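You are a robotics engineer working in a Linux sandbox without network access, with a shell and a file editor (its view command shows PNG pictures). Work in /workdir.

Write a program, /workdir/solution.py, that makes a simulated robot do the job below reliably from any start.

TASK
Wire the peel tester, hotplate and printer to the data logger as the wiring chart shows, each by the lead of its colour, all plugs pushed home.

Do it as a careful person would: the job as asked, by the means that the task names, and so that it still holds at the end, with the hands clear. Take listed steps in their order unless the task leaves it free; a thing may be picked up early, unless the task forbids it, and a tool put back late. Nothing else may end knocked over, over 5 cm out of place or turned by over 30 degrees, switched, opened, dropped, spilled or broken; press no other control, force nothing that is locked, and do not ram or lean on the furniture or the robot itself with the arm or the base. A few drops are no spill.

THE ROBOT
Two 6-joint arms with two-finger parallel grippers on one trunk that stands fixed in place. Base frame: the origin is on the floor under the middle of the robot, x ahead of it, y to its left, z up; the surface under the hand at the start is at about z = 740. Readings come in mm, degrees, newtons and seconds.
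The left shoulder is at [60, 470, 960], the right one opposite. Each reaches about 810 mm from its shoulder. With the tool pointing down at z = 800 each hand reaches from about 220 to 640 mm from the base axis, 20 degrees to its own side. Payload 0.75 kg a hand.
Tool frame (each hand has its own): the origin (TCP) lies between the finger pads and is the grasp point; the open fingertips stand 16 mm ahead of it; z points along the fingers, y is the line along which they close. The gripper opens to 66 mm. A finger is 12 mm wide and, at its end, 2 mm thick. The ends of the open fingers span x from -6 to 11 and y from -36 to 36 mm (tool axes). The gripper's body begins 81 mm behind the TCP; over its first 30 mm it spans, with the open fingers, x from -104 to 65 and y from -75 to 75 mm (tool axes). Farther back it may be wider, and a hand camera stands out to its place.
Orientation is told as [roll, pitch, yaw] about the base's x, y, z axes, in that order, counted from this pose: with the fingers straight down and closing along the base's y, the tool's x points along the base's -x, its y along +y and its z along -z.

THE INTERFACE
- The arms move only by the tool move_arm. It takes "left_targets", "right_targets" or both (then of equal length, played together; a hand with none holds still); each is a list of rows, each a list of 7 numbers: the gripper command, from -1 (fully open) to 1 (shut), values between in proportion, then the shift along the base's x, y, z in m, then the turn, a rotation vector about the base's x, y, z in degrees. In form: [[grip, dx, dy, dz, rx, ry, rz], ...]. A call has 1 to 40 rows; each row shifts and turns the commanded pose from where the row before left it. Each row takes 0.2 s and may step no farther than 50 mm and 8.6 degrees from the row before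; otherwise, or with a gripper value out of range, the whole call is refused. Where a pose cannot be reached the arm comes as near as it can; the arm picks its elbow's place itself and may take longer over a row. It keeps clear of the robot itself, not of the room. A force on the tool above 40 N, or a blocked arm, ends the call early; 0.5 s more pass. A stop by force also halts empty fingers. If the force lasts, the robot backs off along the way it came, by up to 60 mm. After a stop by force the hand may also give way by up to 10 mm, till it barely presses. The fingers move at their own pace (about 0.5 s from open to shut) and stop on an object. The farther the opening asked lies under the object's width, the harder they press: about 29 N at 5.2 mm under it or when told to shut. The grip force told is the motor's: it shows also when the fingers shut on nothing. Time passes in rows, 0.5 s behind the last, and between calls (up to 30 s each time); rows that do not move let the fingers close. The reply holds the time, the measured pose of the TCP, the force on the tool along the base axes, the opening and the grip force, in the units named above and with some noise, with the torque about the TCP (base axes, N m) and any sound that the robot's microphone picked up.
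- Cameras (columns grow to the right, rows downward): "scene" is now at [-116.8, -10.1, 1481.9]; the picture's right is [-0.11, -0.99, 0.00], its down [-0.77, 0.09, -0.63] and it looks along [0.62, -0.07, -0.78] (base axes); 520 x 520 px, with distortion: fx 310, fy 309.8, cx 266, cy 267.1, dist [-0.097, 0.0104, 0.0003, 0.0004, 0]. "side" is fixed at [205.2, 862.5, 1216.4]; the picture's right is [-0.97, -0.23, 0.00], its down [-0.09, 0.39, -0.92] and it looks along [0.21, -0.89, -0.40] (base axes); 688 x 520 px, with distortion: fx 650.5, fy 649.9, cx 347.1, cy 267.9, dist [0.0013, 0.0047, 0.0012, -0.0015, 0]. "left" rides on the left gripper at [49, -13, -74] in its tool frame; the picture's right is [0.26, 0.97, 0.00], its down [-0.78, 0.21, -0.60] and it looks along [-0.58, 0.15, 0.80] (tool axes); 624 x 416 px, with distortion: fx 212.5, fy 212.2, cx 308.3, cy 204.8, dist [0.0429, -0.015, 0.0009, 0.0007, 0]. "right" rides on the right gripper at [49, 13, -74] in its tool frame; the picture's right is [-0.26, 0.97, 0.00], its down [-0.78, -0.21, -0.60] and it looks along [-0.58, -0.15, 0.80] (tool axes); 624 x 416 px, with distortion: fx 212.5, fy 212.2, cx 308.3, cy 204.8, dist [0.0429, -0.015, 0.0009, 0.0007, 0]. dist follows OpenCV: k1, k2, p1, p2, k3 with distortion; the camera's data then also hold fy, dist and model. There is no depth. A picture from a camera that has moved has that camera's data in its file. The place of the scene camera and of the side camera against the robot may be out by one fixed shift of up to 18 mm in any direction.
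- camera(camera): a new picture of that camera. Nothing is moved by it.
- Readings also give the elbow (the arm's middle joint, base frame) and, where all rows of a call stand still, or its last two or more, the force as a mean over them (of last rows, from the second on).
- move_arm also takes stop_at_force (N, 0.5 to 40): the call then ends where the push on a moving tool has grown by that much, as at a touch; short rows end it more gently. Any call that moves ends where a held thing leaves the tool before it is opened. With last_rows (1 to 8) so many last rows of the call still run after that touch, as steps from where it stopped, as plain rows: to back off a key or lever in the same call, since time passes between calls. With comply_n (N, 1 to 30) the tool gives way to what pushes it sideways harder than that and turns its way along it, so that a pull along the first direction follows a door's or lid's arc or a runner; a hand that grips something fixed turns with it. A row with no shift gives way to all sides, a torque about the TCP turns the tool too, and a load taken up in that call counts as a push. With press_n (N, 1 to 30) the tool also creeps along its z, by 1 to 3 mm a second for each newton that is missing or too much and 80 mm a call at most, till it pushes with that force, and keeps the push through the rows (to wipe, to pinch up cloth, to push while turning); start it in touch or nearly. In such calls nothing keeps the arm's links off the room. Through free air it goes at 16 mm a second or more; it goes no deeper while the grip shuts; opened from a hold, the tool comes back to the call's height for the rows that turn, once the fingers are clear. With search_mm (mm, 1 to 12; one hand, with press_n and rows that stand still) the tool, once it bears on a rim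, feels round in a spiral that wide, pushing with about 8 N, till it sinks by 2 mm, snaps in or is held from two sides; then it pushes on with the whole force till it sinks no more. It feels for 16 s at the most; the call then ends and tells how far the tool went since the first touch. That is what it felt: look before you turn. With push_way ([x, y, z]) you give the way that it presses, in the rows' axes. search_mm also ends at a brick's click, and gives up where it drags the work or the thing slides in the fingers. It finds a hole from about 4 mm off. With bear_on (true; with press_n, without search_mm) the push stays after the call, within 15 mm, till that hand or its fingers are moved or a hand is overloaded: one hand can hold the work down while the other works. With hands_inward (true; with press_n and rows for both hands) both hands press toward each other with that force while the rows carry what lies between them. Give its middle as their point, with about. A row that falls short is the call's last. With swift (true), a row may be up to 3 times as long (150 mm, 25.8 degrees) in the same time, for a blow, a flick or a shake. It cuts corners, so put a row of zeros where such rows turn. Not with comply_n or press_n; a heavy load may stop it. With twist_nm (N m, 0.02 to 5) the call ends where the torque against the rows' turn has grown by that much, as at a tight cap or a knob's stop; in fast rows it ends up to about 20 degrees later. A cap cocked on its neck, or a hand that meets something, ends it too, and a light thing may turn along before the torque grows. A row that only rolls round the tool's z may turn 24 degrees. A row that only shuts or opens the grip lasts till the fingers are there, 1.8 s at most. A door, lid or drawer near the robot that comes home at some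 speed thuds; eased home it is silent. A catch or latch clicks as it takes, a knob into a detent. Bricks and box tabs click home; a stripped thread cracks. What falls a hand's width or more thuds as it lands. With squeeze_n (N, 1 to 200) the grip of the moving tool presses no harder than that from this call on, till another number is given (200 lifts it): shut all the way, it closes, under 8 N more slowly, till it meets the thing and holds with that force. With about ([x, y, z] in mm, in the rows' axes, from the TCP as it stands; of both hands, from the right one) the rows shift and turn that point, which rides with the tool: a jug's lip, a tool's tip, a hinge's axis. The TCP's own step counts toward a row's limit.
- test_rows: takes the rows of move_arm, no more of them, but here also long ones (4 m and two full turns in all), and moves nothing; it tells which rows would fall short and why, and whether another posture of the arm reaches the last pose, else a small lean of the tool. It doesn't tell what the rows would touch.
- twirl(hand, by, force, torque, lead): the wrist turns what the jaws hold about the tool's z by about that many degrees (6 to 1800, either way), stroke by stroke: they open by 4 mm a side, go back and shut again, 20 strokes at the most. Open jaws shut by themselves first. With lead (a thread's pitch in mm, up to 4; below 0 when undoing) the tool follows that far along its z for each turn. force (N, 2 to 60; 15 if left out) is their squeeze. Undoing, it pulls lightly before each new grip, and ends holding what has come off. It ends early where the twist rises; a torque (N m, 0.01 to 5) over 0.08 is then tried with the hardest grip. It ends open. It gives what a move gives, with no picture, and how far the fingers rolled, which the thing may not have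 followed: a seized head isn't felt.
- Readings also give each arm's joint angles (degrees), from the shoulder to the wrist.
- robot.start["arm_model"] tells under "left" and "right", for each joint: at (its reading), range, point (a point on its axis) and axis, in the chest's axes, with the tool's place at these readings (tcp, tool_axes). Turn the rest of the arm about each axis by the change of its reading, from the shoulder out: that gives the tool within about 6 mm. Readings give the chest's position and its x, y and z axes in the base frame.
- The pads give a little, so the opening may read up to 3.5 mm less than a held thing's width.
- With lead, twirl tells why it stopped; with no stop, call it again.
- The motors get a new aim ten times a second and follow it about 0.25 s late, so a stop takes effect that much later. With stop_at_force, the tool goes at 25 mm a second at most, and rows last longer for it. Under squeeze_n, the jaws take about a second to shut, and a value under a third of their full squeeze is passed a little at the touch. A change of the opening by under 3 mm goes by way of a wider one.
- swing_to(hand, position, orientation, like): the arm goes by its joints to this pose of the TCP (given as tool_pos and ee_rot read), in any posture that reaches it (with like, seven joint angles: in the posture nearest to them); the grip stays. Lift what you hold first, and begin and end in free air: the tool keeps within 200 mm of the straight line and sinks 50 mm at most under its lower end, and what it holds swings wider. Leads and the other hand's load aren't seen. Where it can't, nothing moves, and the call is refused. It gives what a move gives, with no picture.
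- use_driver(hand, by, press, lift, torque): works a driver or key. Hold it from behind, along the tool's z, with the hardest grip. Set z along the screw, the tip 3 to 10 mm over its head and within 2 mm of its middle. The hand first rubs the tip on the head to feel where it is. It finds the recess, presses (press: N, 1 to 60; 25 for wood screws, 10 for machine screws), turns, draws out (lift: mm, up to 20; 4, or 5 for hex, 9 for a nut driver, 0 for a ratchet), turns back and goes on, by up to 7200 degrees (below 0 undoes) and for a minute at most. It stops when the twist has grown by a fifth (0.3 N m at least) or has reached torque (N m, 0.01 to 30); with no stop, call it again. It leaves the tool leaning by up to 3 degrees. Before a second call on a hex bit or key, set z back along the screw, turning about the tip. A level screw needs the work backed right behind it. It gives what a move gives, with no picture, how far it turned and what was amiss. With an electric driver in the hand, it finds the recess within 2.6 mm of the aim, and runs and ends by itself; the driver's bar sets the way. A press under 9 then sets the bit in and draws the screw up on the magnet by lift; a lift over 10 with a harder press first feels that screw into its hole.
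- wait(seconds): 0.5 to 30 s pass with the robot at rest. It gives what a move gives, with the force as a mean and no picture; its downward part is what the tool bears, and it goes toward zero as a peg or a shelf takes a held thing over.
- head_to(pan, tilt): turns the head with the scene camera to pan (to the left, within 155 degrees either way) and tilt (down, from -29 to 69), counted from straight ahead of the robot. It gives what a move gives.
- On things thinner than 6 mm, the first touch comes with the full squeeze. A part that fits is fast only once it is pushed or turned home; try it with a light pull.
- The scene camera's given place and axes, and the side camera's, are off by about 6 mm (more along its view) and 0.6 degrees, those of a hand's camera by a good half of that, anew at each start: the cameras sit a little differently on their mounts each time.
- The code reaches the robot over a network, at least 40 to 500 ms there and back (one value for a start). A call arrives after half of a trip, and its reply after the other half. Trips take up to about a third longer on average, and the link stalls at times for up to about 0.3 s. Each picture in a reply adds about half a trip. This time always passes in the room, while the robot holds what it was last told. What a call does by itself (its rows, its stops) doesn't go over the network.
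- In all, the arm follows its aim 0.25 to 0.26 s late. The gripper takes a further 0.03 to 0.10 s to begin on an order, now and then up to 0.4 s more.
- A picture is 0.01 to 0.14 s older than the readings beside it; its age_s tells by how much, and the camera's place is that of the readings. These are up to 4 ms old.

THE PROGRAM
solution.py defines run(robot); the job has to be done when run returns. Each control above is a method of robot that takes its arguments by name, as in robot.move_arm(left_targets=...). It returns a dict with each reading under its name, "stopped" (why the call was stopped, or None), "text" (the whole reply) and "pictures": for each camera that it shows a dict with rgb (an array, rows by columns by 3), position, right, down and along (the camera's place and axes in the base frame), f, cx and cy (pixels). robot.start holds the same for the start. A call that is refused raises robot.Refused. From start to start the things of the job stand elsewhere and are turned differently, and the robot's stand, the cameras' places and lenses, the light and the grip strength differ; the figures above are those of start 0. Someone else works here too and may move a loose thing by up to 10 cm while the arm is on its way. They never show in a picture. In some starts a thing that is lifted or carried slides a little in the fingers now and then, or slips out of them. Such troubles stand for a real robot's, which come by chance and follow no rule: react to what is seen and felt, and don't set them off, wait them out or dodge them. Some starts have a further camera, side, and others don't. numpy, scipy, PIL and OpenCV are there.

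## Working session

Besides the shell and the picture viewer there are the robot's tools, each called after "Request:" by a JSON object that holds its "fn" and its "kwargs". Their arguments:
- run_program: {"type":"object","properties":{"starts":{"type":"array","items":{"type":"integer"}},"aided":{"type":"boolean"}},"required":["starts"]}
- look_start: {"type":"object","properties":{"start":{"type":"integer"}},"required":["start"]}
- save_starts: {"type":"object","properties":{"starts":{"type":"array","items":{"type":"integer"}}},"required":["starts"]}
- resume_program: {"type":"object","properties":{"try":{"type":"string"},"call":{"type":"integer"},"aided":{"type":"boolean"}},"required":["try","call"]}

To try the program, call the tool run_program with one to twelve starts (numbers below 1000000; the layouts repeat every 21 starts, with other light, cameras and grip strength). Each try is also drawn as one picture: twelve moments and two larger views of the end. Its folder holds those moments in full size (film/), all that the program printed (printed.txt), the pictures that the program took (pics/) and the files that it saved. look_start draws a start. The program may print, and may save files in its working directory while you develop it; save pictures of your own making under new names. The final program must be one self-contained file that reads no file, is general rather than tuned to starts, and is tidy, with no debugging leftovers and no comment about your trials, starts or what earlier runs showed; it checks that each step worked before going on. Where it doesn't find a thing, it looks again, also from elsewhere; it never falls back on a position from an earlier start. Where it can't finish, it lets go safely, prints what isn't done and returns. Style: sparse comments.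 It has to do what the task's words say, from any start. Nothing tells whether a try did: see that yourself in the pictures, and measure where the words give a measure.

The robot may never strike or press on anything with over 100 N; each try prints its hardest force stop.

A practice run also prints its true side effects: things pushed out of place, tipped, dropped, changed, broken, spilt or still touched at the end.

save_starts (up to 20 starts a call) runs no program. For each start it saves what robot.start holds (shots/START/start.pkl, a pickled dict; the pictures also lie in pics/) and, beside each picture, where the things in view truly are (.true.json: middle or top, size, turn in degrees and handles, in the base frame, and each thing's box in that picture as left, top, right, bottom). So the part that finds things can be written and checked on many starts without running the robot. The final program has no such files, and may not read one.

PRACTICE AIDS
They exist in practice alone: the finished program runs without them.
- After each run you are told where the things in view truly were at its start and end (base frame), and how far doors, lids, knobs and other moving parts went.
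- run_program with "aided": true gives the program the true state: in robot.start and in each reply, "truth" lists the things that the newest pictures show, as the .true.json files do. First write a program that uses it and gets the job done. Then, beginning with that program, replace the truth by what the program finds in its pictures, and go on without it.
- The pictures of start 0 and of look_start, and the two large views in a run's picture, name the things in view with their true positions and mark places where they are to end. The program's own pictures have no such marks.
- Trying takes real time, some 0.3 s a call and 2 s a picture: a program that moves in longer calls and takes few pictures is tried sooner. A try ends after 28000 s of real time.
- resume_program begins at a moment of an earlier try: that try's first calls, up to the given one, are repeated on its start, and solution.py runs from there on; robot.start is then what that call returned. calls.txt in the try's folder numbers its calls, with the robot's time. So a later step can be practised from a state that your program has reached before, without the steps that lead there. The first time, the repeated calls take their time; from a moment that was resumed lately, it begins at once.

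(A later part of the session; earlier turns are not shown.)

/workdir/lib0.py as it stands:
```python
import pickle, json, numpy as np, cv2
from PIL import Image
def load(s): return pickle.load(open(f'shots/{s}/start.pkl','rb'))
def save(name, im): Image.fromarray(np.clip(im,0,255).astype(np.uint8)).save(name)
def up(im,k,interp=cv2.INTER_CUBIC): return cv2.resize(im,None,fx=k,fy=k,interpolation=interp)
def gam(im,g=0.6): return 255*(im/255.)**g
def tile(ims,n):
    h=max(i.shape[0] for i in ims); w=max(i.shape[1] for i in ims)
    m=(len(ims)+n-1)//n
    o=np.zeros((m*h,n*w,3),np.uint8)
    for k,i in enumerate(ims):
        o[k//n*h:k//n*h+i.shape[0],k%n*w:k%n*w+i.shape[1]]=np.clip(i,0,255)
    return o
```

View /workdir/v/side0.png

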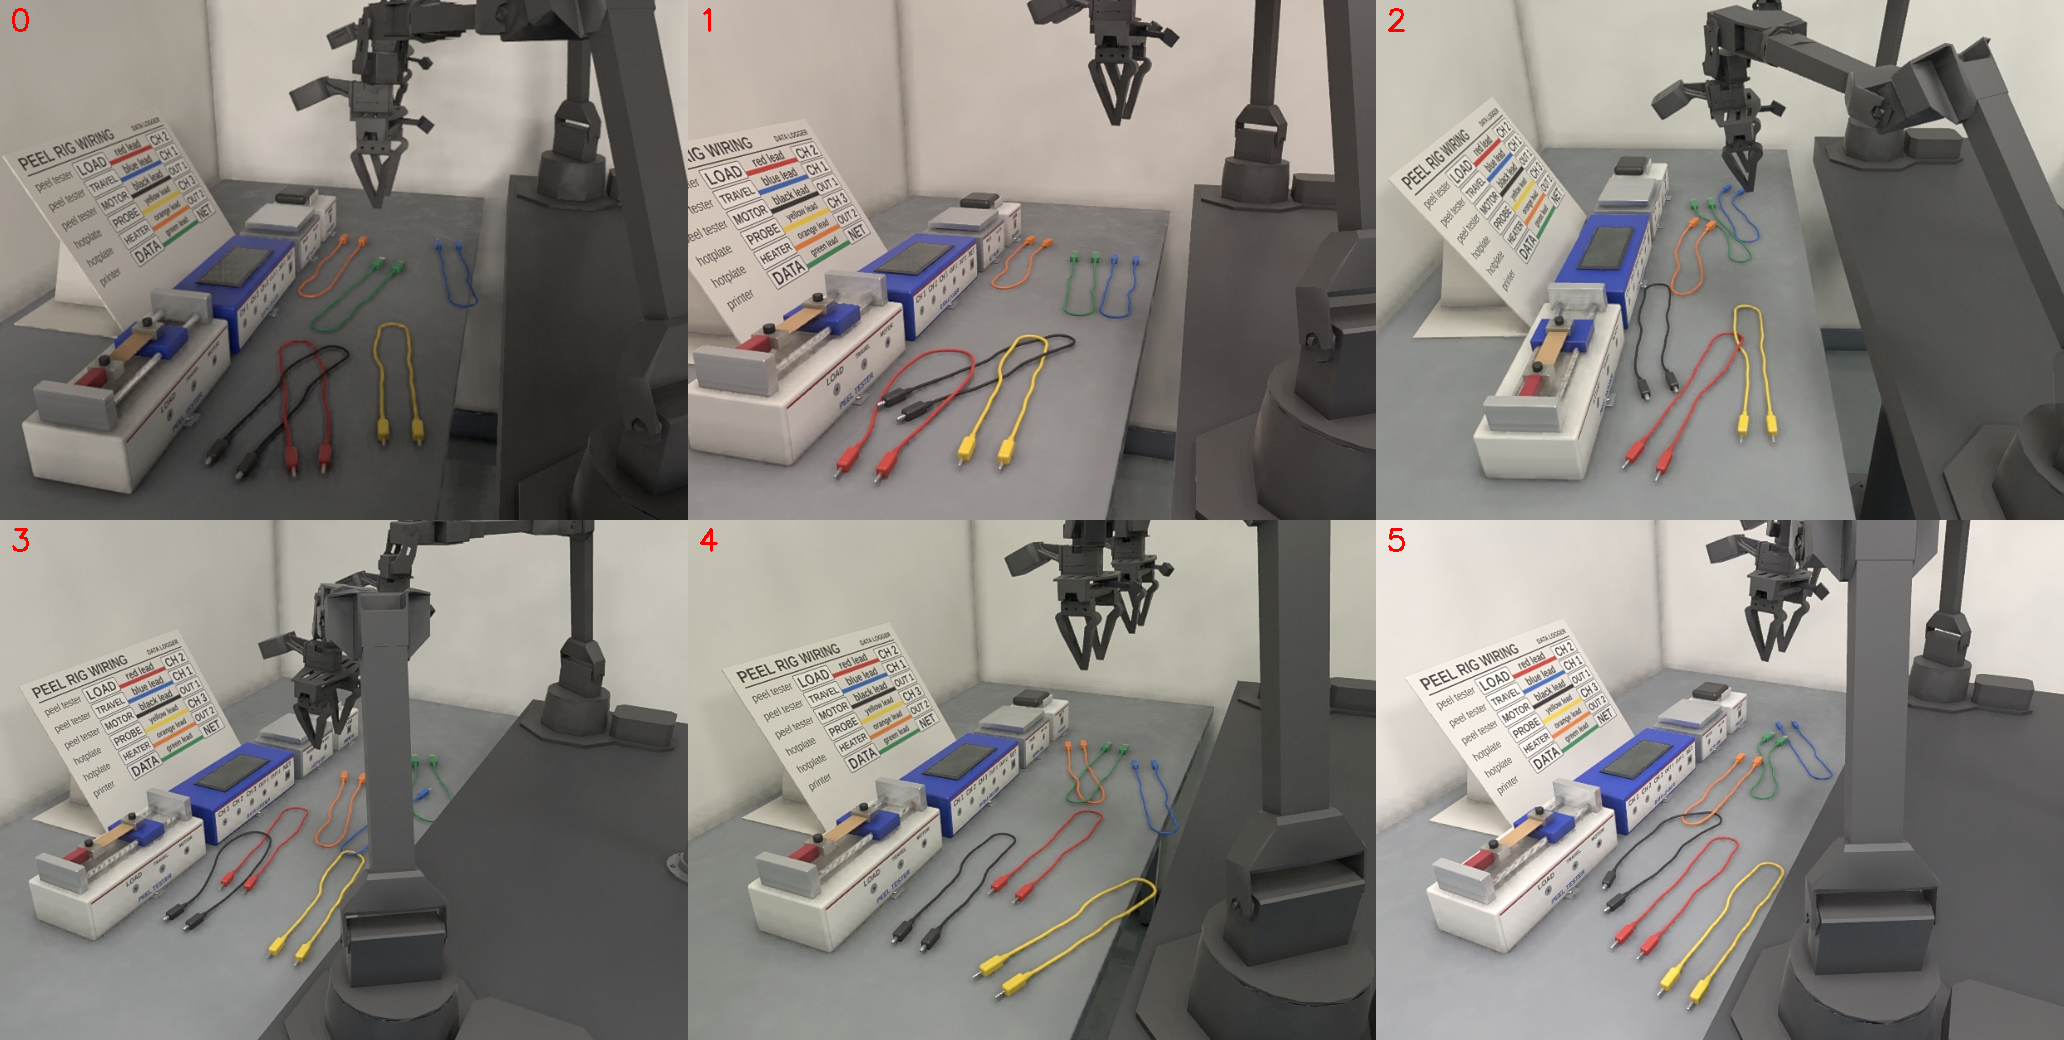

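View /workdir/v/side6.png

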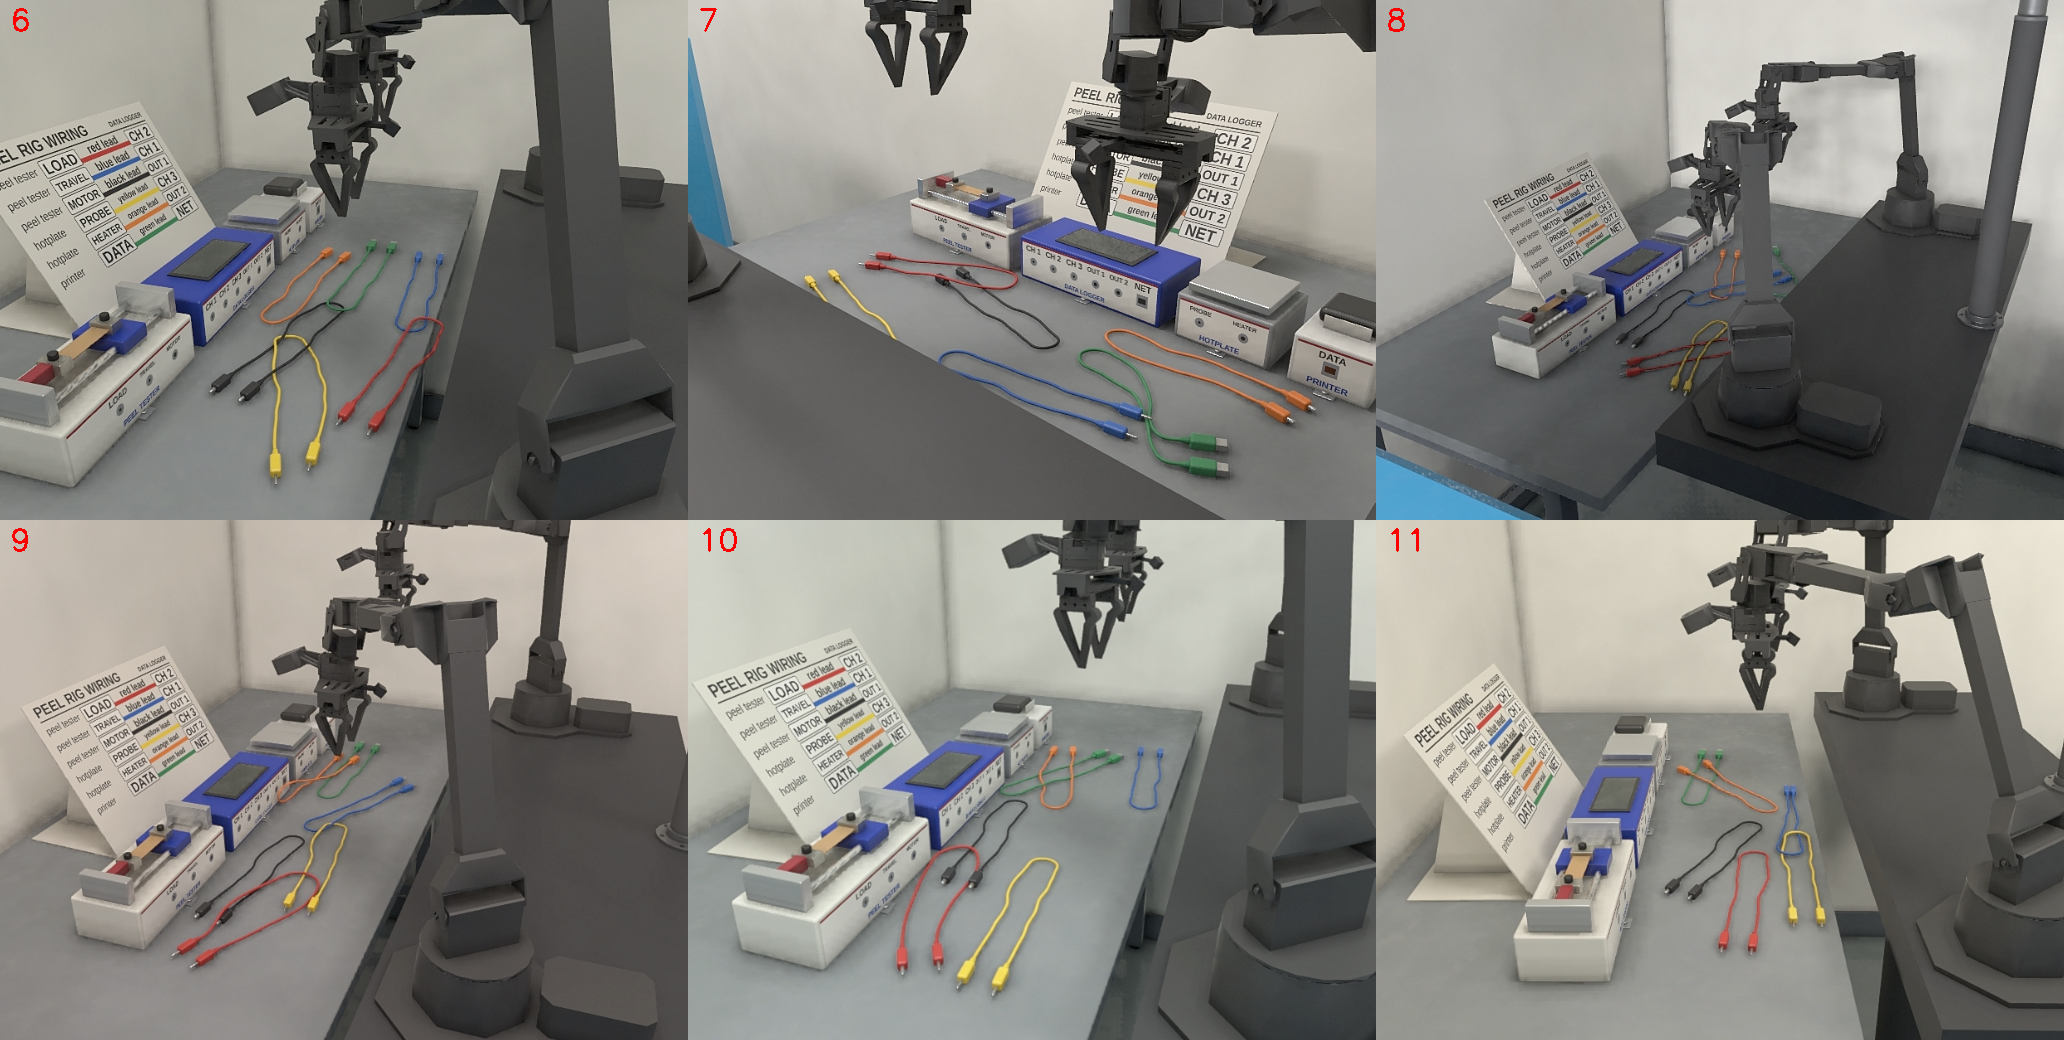

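View /workdir/v/side12.png

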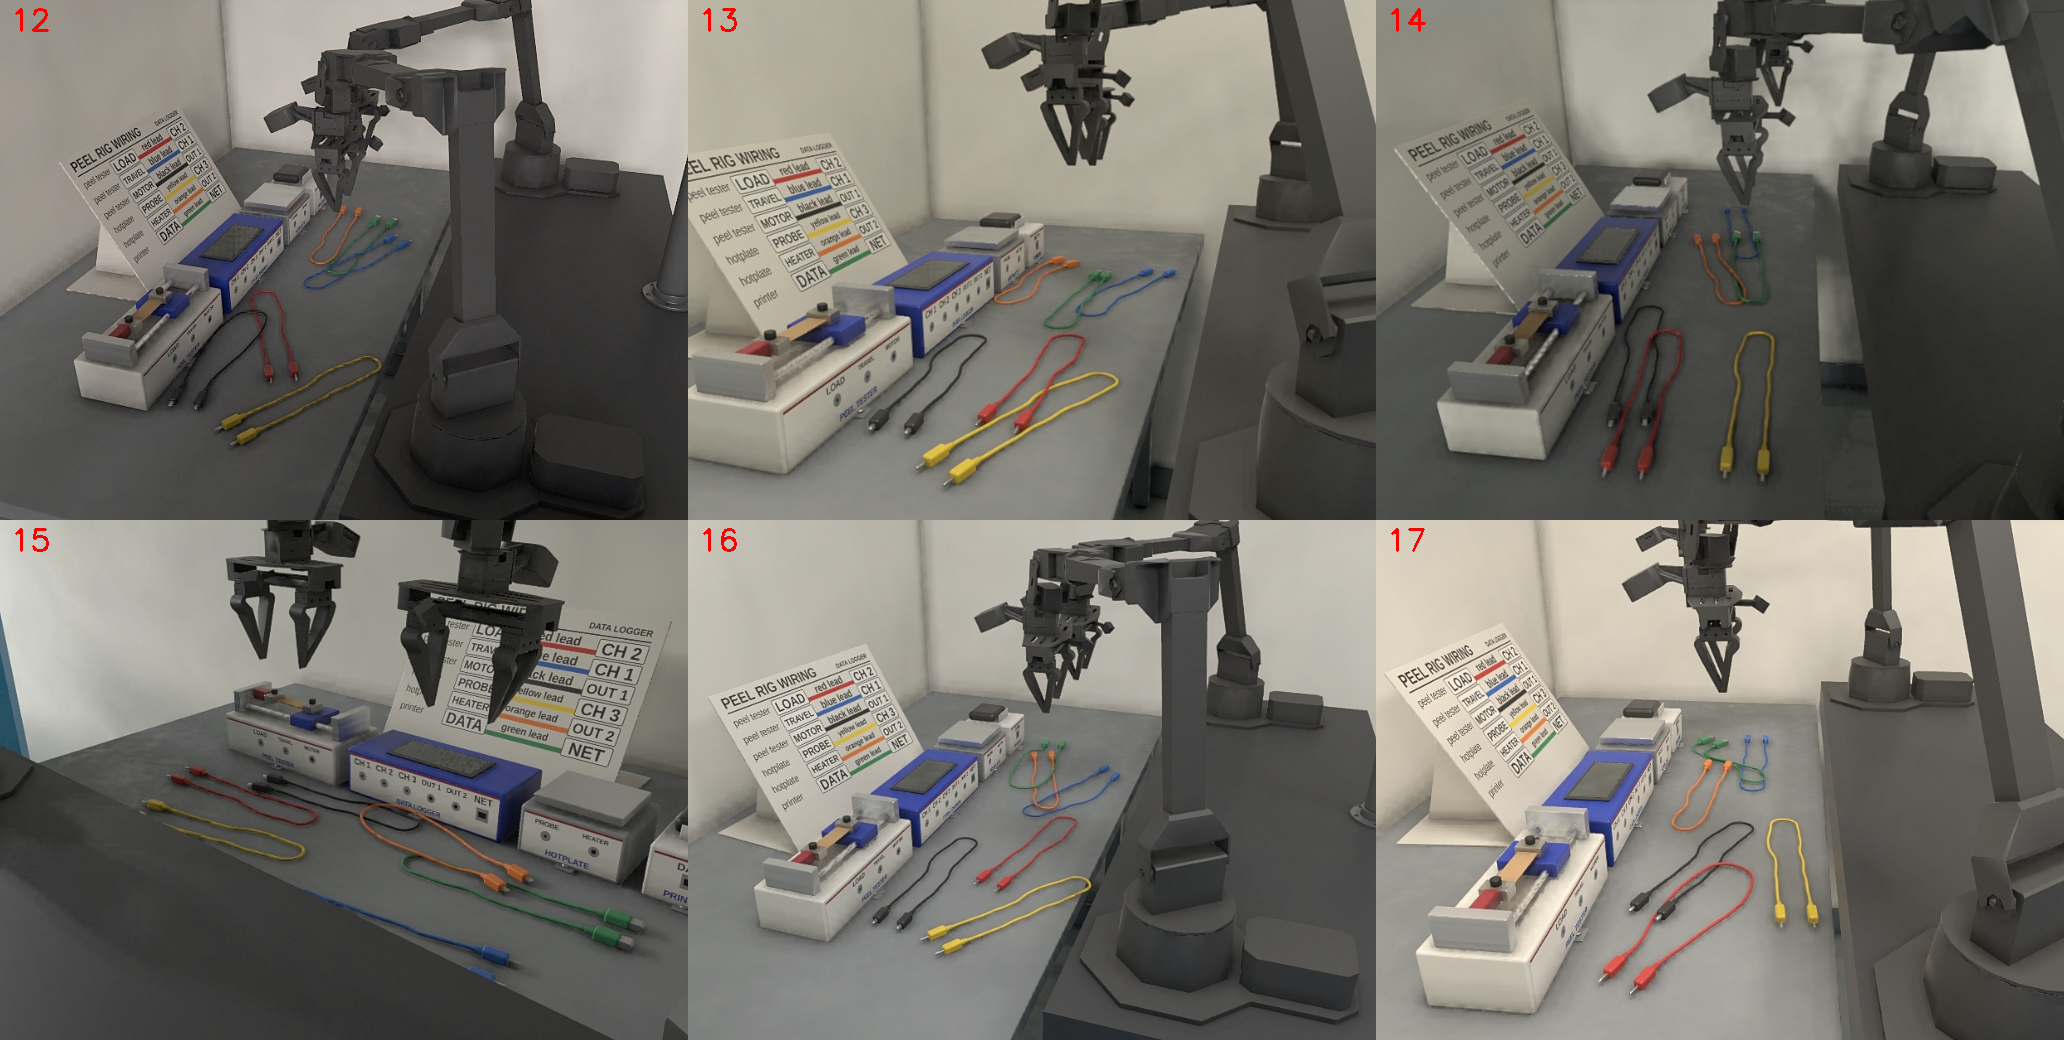

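View /workdir/v/side18.png

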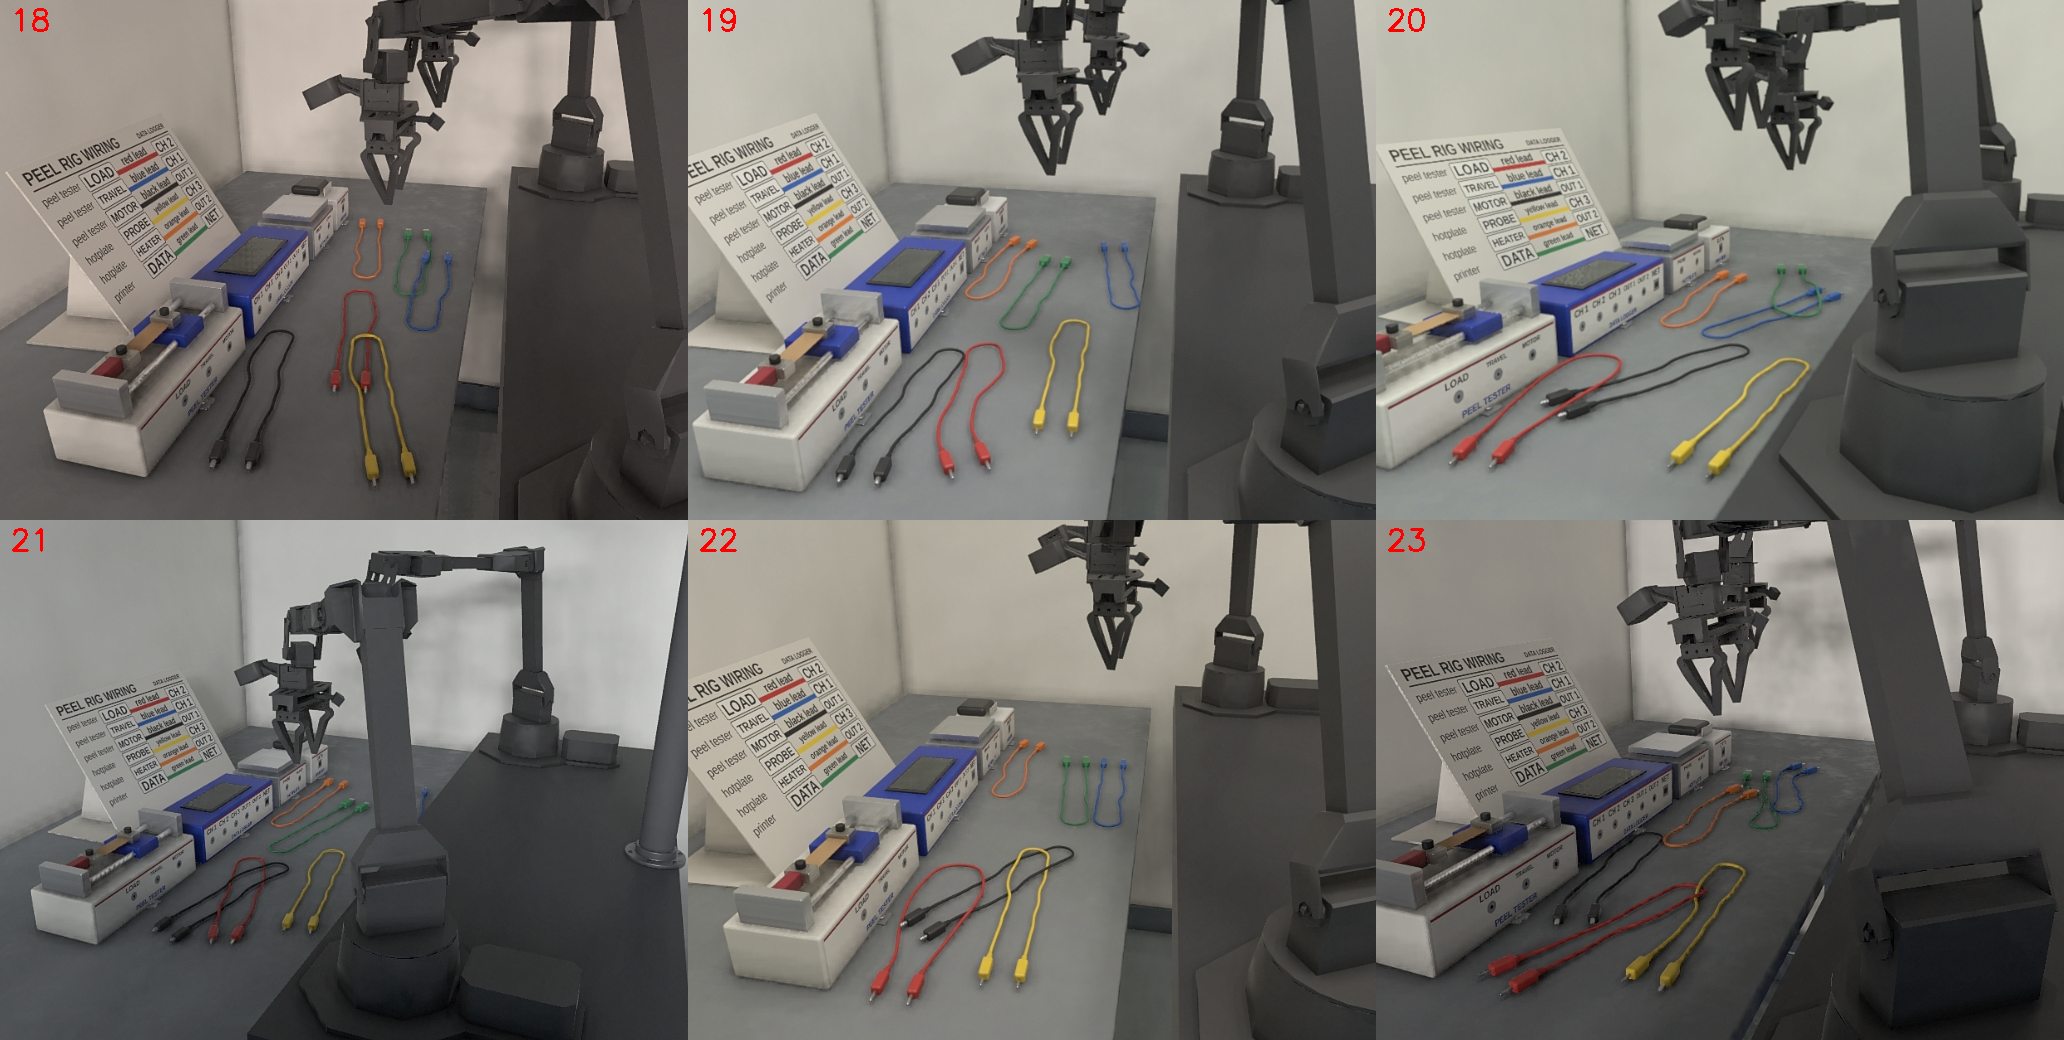

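```bash
cd /workdir; cat > base.py <<'E'
import numpy as np, cv2, pickle, time
from scipy.spatial.transform import Rotation as Rot
R0 = np.diag([-1., 1., -1.])
def rpy(r): return Rot.from_euler('xyz', r, degrees=True).as_matrix() @ R0
def rv(R): return np.degrees(Rot.from_matrix(R).as_rotvec())
def mat(v): return Rot.from_rotvec(np.radians(v)).as_matrix()
def toolR(yaw, tilt): return mat([0,0,yaw]) @ mat([0,-tilt,0]) @ R0
E
cat > ex1.py <<'E'
def run(robot):
    S = robot.start
    log = []
    st = {'r': S}
    def pose(h): return np.array(st['r'][h+'_tool_pos']), rpy(st['r'][h+'_ee_rot'])
    cmd = {h: pose(h) for h in ('left','right')}
    def go(h, p, R, g=-1, hold=2):
        p0, Rr = cmd[h]
        d = np.array(p)-p0; w = rv(R @ Rr.T)
        n = int(max(1, np.ceil(np.linalg.norm(d)/30), np.ceil(np.linalg.norm(w)/7)))
        rows = [[g, *(d/n/1000), *(w/n)]]*n + [[g,0,0,0,0,0,0]]*hold
        t=time.time()
        r = robot.move_arm(**{h+'_targets': [[float(x) for x in q] for q in rows]})
        cmd[h] = (np.array(p,float), R)
        st['r'] = r
        pp, RR = pose(h)
        print(h, 'cmd', np.round(p,1), 'err', np.round(pp-p,1), np.round(rv(RR@R.T),1), 'F', r[h+'_contact_force'], r['stopped'], r['clock'], list(r.get('pictures',{})), 'wall %.1f'%(time.time()-t))
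        return r
    def pic(c):
        t=time.time()
        r = robot.camera(camera=c)
        log.append(r)
        print('pic', c, 'wall %.1f'%(time.time()-t), list(r.keys()) if len(log)==1 else '')
        return r
    r = go('left', [330, 330, 950], toolR(0, 0)); print(r['text']); print(list(r.keys()))
    go('right', [330, -330, 950], toolR(0, 0))
    r = pic('scene'); print(r['text'])
    pic('left'); pic('right')
    go('left', [400, 280, 850], toolR(0, 30)); pic('left')
    go('left', [450, 280, 800], toolR(0, 30)); pic('left')
    go('left', [450, 200, 800], toolR(0, 30)); pic('left')
    go('left', [450, 50, 800], toolR(0, 30)); pic('left'); pic('side')
    go('left', [450, 0, 800], toolR(0, 30)); pic('left')
    go('left', [450, 0, 800], toolR(0, 45)); pic('left'); pic('side')
    go('left', [330, 330, 950], toolR(0, 0))
    go('left', [280, 240, 800], toolR(100, 30)); pic('left'); pic('side')
    go('right', [450, -330, 800], toolR(0, 30)); pic('right')
    go('right', [450, -200, 800], toolR(0, 30)); pic('right')
    go('right', [450, -60, 800], toolR(0, 30)); pic('right')
    go('right', [400, -200, 800], toolR(-100, 30)); pic('right'); pic('scene')
    print(robot.test_rows(left_targets=[[-1, 0.25, -0.3, 0, 0,0,-100]])['text'])
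    pickle.dump(log, open('ex1.pkl','wb'))
E
cat base.py ex1.py > solution.py
```

```text
(no output)
```

Request:
{"fn": "run_program", "kwargs": {"starts": [0], "aided": true}}

```text
start 0: the program ran to its end; ended at 34 s after 33 calls; force stops 0; side effects: none; picture: runs/003_start0/film.png
truly, at the start (base frame, mm): red lead middle [424.0, 189.0, 743.0]; red plug middle [358.0, 323.0, 746.0], turned 11.0 degrees; red plug middle [391.0, 336.0, 746.0], turned 24.0 degrees; blue lead middle [258.0, -213.0, 742.0]; blue plug middle [267.0, -365.0, 746.0], turned -169.0 degrees; blue plug middle [307.0, -357.0, 746.0], turned -169.0 degrees; black lead middle [431.0, 202.0, 745.0]; black plug middle [435.0, 355.0, 746.0], turned -6.0 degrees; black plug middle [476.0, 341.0, 746.0], turned -4.0 degrees; yellow lead middle [316.0, 112.0, 742.0]; yellow plug middle [265.0, 255.0, 746.0], turned 12.0 degrees; yellow plug middle [304.0, 263.0, 746.0], turned 12.0 degrees; orange lead middle [486.0, -189.0, 742.0]; orange plug middle [457.0, -335.0, 746.0], turned 176.0 degrees; orange plug middle [497.0, -338.0, 746.0], turned 176.0 degrees; green lead middle [418.0, -77.0, 742.0]
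truly, at the end (base frame, mm): red lead middle [424.0, 189.0, 743.0]; red plug middle [358.0, 323.0, 746.0], turned 11.0 degrees; red plug middle [391.0, 336.0, 746.0], turned 24.0 degrees; blue lead middle [258.0, -213.0, 742.0]; blue plug middle [267.0, -365.0, 746.0], turned -169.0 degrees; blue plug middle [307.0, -357.0, 746.0], turned -169.0 degrees; black lead middle [431.0, 202.0, 745.0]; black plug middle [435.0, 355.0, 746.0], turned -6.0 degrees; black plug middle [476.0, 341.0, 746.0], turned -4.0 degrees; yellow lead middle [316.0, 112.0, 742.0]; yellow plug middle [265.0, 255.0, 746.0], turned 12.0 degrees; yellow plug middle [304.0, 263.0, 746.0], turned 12.0 degrees; orange lead middle [486.0, -189.0, 742.0]; orange plug middle [457.0, -335.0, 746.0], turned 176.0 degrees; orange plug middle [497.0, -338.0, 746.0], turned 176.0 degrees; green lead middle [418.0, -77.0, 742.0]
pan, tilt: [-6.4, 51.2]
['stopped', 'text', 'clock', 'left_tool_pos', 'left_ee_rot', 'left_contact_force', 'left_mean force', 'left_moment', 'left_opening', 'left_gripper_force', 'left_joint angles', 'left_elbow', 'right_tool_pos', 'right_ee_rot', 'right_contact_force', 'right_mean force', 'right_moment', 'right_opening', 'right_gripper_force', 'right_joint angles', 'right_elbow', "left joints allow a turn about the tool's z of", 'chest position', 'chest axes', 'head pan, tilt', 'truth', 'pictures']
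right cmd [ 330 -330  950] err [-1.   2.2  0.3] [0.  0.5 0. ] F [4.5, 2.7, -0.3] None 4.8 [] wall 0.7
pic scene wall 0.9 ['stopped', 'text', 'taken', 'truth', 'pictures']
taken
pic left wall 0.6 
pic right wall 0.6 
left cmd [400 280 850] err [0.7 0.6 9.6] [-0.7 -0.7 -0.2] F [1.0, -0.9, 2.0] None 7.0 [] wall 0.8
pic left wall 0.8 
left cmd [450 280 800] err [-6.5  2.8  5.6] [-0.2  0.1 -0.4] F [-2.5, 1.6, 1.9] None 8.6 [] wall 0.6
pic left wall 0.7 
left cmd [450 200 800] err [-3.2  2.3  3.7] [-0.3 -0.1 -0.5] F [-2.6, 3.9, 0.4] None 10.2 [] wall 0.6
pic left wall 0.8 
left cmd [450  50 800] err [-1.7  1.7  1.9] [-0.1 -0.2 -0.6] F [-4.1, 5.4, 0.3] None 12.3 [] wall 0.8
pic left wall 0.7 
pic side wall 0.7 
left cmd [450   0 800] err [-2.7  3.   1.7] [-0.  -0.2 -0.5] F [-4.3, 5.9, 1.9] None 13.8 [] wall 0.6
pic left wall 0.7 
left cmd [450   0 800] err [-2.1  4.3 -6.8] [ 0.6  0.4 -0.6] F [3.0, -4.5, -2.0] None 15.4 [] wall 0.6
pic left wall 0.8 
pic side wall 0.7 
left cmd [330 330 950] err [ 2.1 -2.5  2.7] [-0.3 -0.2 -0. ] F [3.2, -1.8, -0.1] None 19.2 [] wall 1.3
left cmd [280 240 800] err [-0.5  3.7  6. ] [ 1.5 -0.3 -0.6] F [-2.4, 3.6, 1.0] None 23.1 [] wall 1.5
pic left wall 1.0 
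pic side wall 0.7 
right cmd [ 450 -330  800] err [-2.1  0.4  5.5] [ 0.6 -0.8  0.4] F [-0.3, 0.9, 1.2] None 25.7 [] wall 0.9
pic right wall 0.7 
right cmd [ 450 -200  800] err [-6.1 -4.2  2.3] [ 0.2 -0.2  0.3] F [-2.7, -2.2, 1.0] None 27.7 [] wall 0.8
pic right wall 0.7 
right cmd [450 -60 800] err [-4.4 -4.5 -2.4] [-0.3 -0.2  0.2] F [-2.4, -5.2, 1.0] None 29.8 [] wall 0.8
pic right wall 0.8 
right cmd [ 400 -200  800] err [-1.5  1.2 -0.2] [-1.4  0.2  0.5] F [2.5, 1.7, -1.0] None 33.8 [] wall 1.5
pic right wall 0.9 
pic scene wall 0.6 
left hand would fall short: row 1 (row 1: joint 2 at its end (1 is at the shoulder); short by 72.0 mm and 18.0 degrees; no clear posture reaches the last pose from here; it does with the tool turned by [-18.0, -21.0, -11.0] degrees about the base axes)
```

```bash
cd /workdir; ls -R runs/003_start0 | head -90; cat runs/003_start0/printed.txt | head -40; cat runs/003_start0/calls.txt | head; ls
```

```text
runs/003_start0:
calls.txt
ex1.pkl
film
film.png
pics
printed.txt
solution.py

runs/003_start0/film:
00_0s.png
01_5s.png
02_5s.png
03_10s.png
04_15s.png
05_15s.png
06_23s.png
07_23s.png
08_30s.png
09_34s.png
10_34s.png
11_34s.png

runs/003_start0/pics:
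000_left.json
000_left.png
000_right.json
000_right.png
000_scene.json
000_scene.png
000_side.json
000_side.png
003_scene.json
003_scene.png
004_left.json
004_left.png
005_right.json
005_right.png
007_left.json
007_left.png
009_left.json
009_left.png
012_left.json
012_left.png
014_left.json
014_left.png
015_side.json
015_side.png
017_left.json
017_left.png
020_left.json
020_left.png
021_side.json
021_side.png
025_left.json
025_left.png
026_side.json
026_side.png
028_right.json
028_right.png
030_right.json
030_right.png
033_right.json
033_right.png
035_right.json
035_right.png
036_scene.json
036_scene.png
left cmd [330 330 950] err [0.3 0.4 4.6] [-0.2  0.2  0.2] F [3.8, -2.0, 1.5] None 2.8 [] wall 1.1
clock: 2.8
left_tool_pos: [330.3, 330.4, 954.6]
left_ee_rot: [-0.2, 0.2, 0.2]
left_contact_force: [3.8, -2.0, 1.5]
left_mean force: [3.87, -1.45, 0.18]
left_moment: [0.08, 0.1, 0.01]
left_opening: 66.0
left_gripper_force: 0.0
left_joint angles: [27.1, -6.4, 0.0, 118.0, 0.4, 68.5, 27.1]
left_elbow: [82.3, 456.6, 1265.3]
right_tool_pos: [386.4, -246.7, 1027.0]
right_ee_rot: [-0.4, 0.7, 0.2]
right_contact_force: [-0.4, -0.6, -0.4]
right_mean force: [-0.16, -0.48, -0.25]
right_moment: [0.07, -0.01, 0.01]
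right_opening: 66.0
right_gripper_force: 0.1
right_joint angles: [34.4, 7.7, 0.0, 86.6, 0.1, 86.6, 34.1]
right_elbow: [142.1, -416.6, 1245.8]
left joints allow a turn about the tool's z of: [200.0, -140.0]
chest position: [-0.1, 0.1, 959.8]
chest axes: [[1.0, 0.0, 0.0], [0.0, 1.0, 0.0], [0.0, 0.0, 1.0]]
head pan, tilt: [-6.4, 51.2]
['stopped', 'text', 'clock', 'left_tool_pos', 'left_ee_rot', 'left_contact_force', 'left_mean force', 'left_moment', 'left_opening', 'left_gripper_force', 'left_joint angles', 'left_elbow', 'right_tool_pos', 'right_ee_rot', 'right_contact_force', 'right_mean force', 'right_moment', 'right_opening', 'right_gripper_force', 'right_joint angles', 'right_elbow', "left joints allow a turn about the tool's z of", 'chest position', 'chest axes', 'head pan, tilt', 'truth', 'pictures']
right cmd [ 330 -330  950] err [-1.   2.2  0.3] [0.  0.5 0. ] F [4.5, 2.7, -0.3] None 4.8 [] wall 0.7
pic scene wall 0.9 ['stopped', 'text', 'taken', 'truth', 'pictures']
taken
pic left wall 0.6 
pic right wall 0.6 
left cmd [400 280 850] err [0.7 0.6 9.6] [-0.7 -0.7 -0.2] F [1.0, -0.9, 2.0] None 7.0 [] wall 0.8
pic left wall 0.8 
left cmd [450 280 800] err [-6.5  2.8  5.6] [-0.2  0.1 -0.4] F [-2.5, 1.6, 1.9] None 8.6 [] wall 0.6
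pic left wall 0.7 
left cmd [450 200 800] err [-3.2  2.3  3.7] [-0.3 -0.1 -0.5] F [-2.6, 3.9, 0.4] None 10.2 [] wall 0.6
pic left wall 0.8 
left cmd [450  50 800] err [-1.7  1.7  1.9] [-0.1 -0.2 -0.6] F [-4.1, 5.4, 0.3] None 12.3 [] wall 0.8
pic left wall 0.7 
pic side wall 0.7 
left cmd [450   0 800] err [-2.7  3.   1.7] [-0.  -0.2 -0.5] F [-4.3, 5.9, 1.9] None 13.8 [] wall 0.6
1 2.8 s move_arm
2 4.8 s move_arm
3 4.8 s camera
4 4.9 s camera
5 5.0 s camera
6 7.0 s move_arm
7 7.0 s camera
8 8.6 s move_arm
9 8.7 s camera
10 10.2 s move_arm
base.py
ex1.py
lib0.py
pics
runs
shots
solution.py
start0
v
```

```bash
cd /workdir; python3 -c "
from lib0 import *
import glob
fs=['004_left','005_right','007_left','009_left','012_left','014_left','017_left','020_left','025_left','028_right','030_right','033_right','035_right']
ims=[]
for f in fs:
    im=np.array(Image.open(f'runs/003_start0/pics/{f}.png').convert('RGB'))
    im=gam(im,0.75).astype(np.uint8).copy(); cv2.putText(im,f,(10,30),0,0.8,(255,0,0),2); ims.append(im)
save('v/a.png',tile(ims[:9],3)); save('v/b.png',tile(ims[9:],2))
ims=[np.array(Image.open(f'runs/003_start0/pics/{f}.png').convert('RGB')) for f in ['003_scene','015_side','021_side','026_side']]
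save('v/c.png',gam(tile(ims,2),0.7))
"
```

```text
(no output)
```

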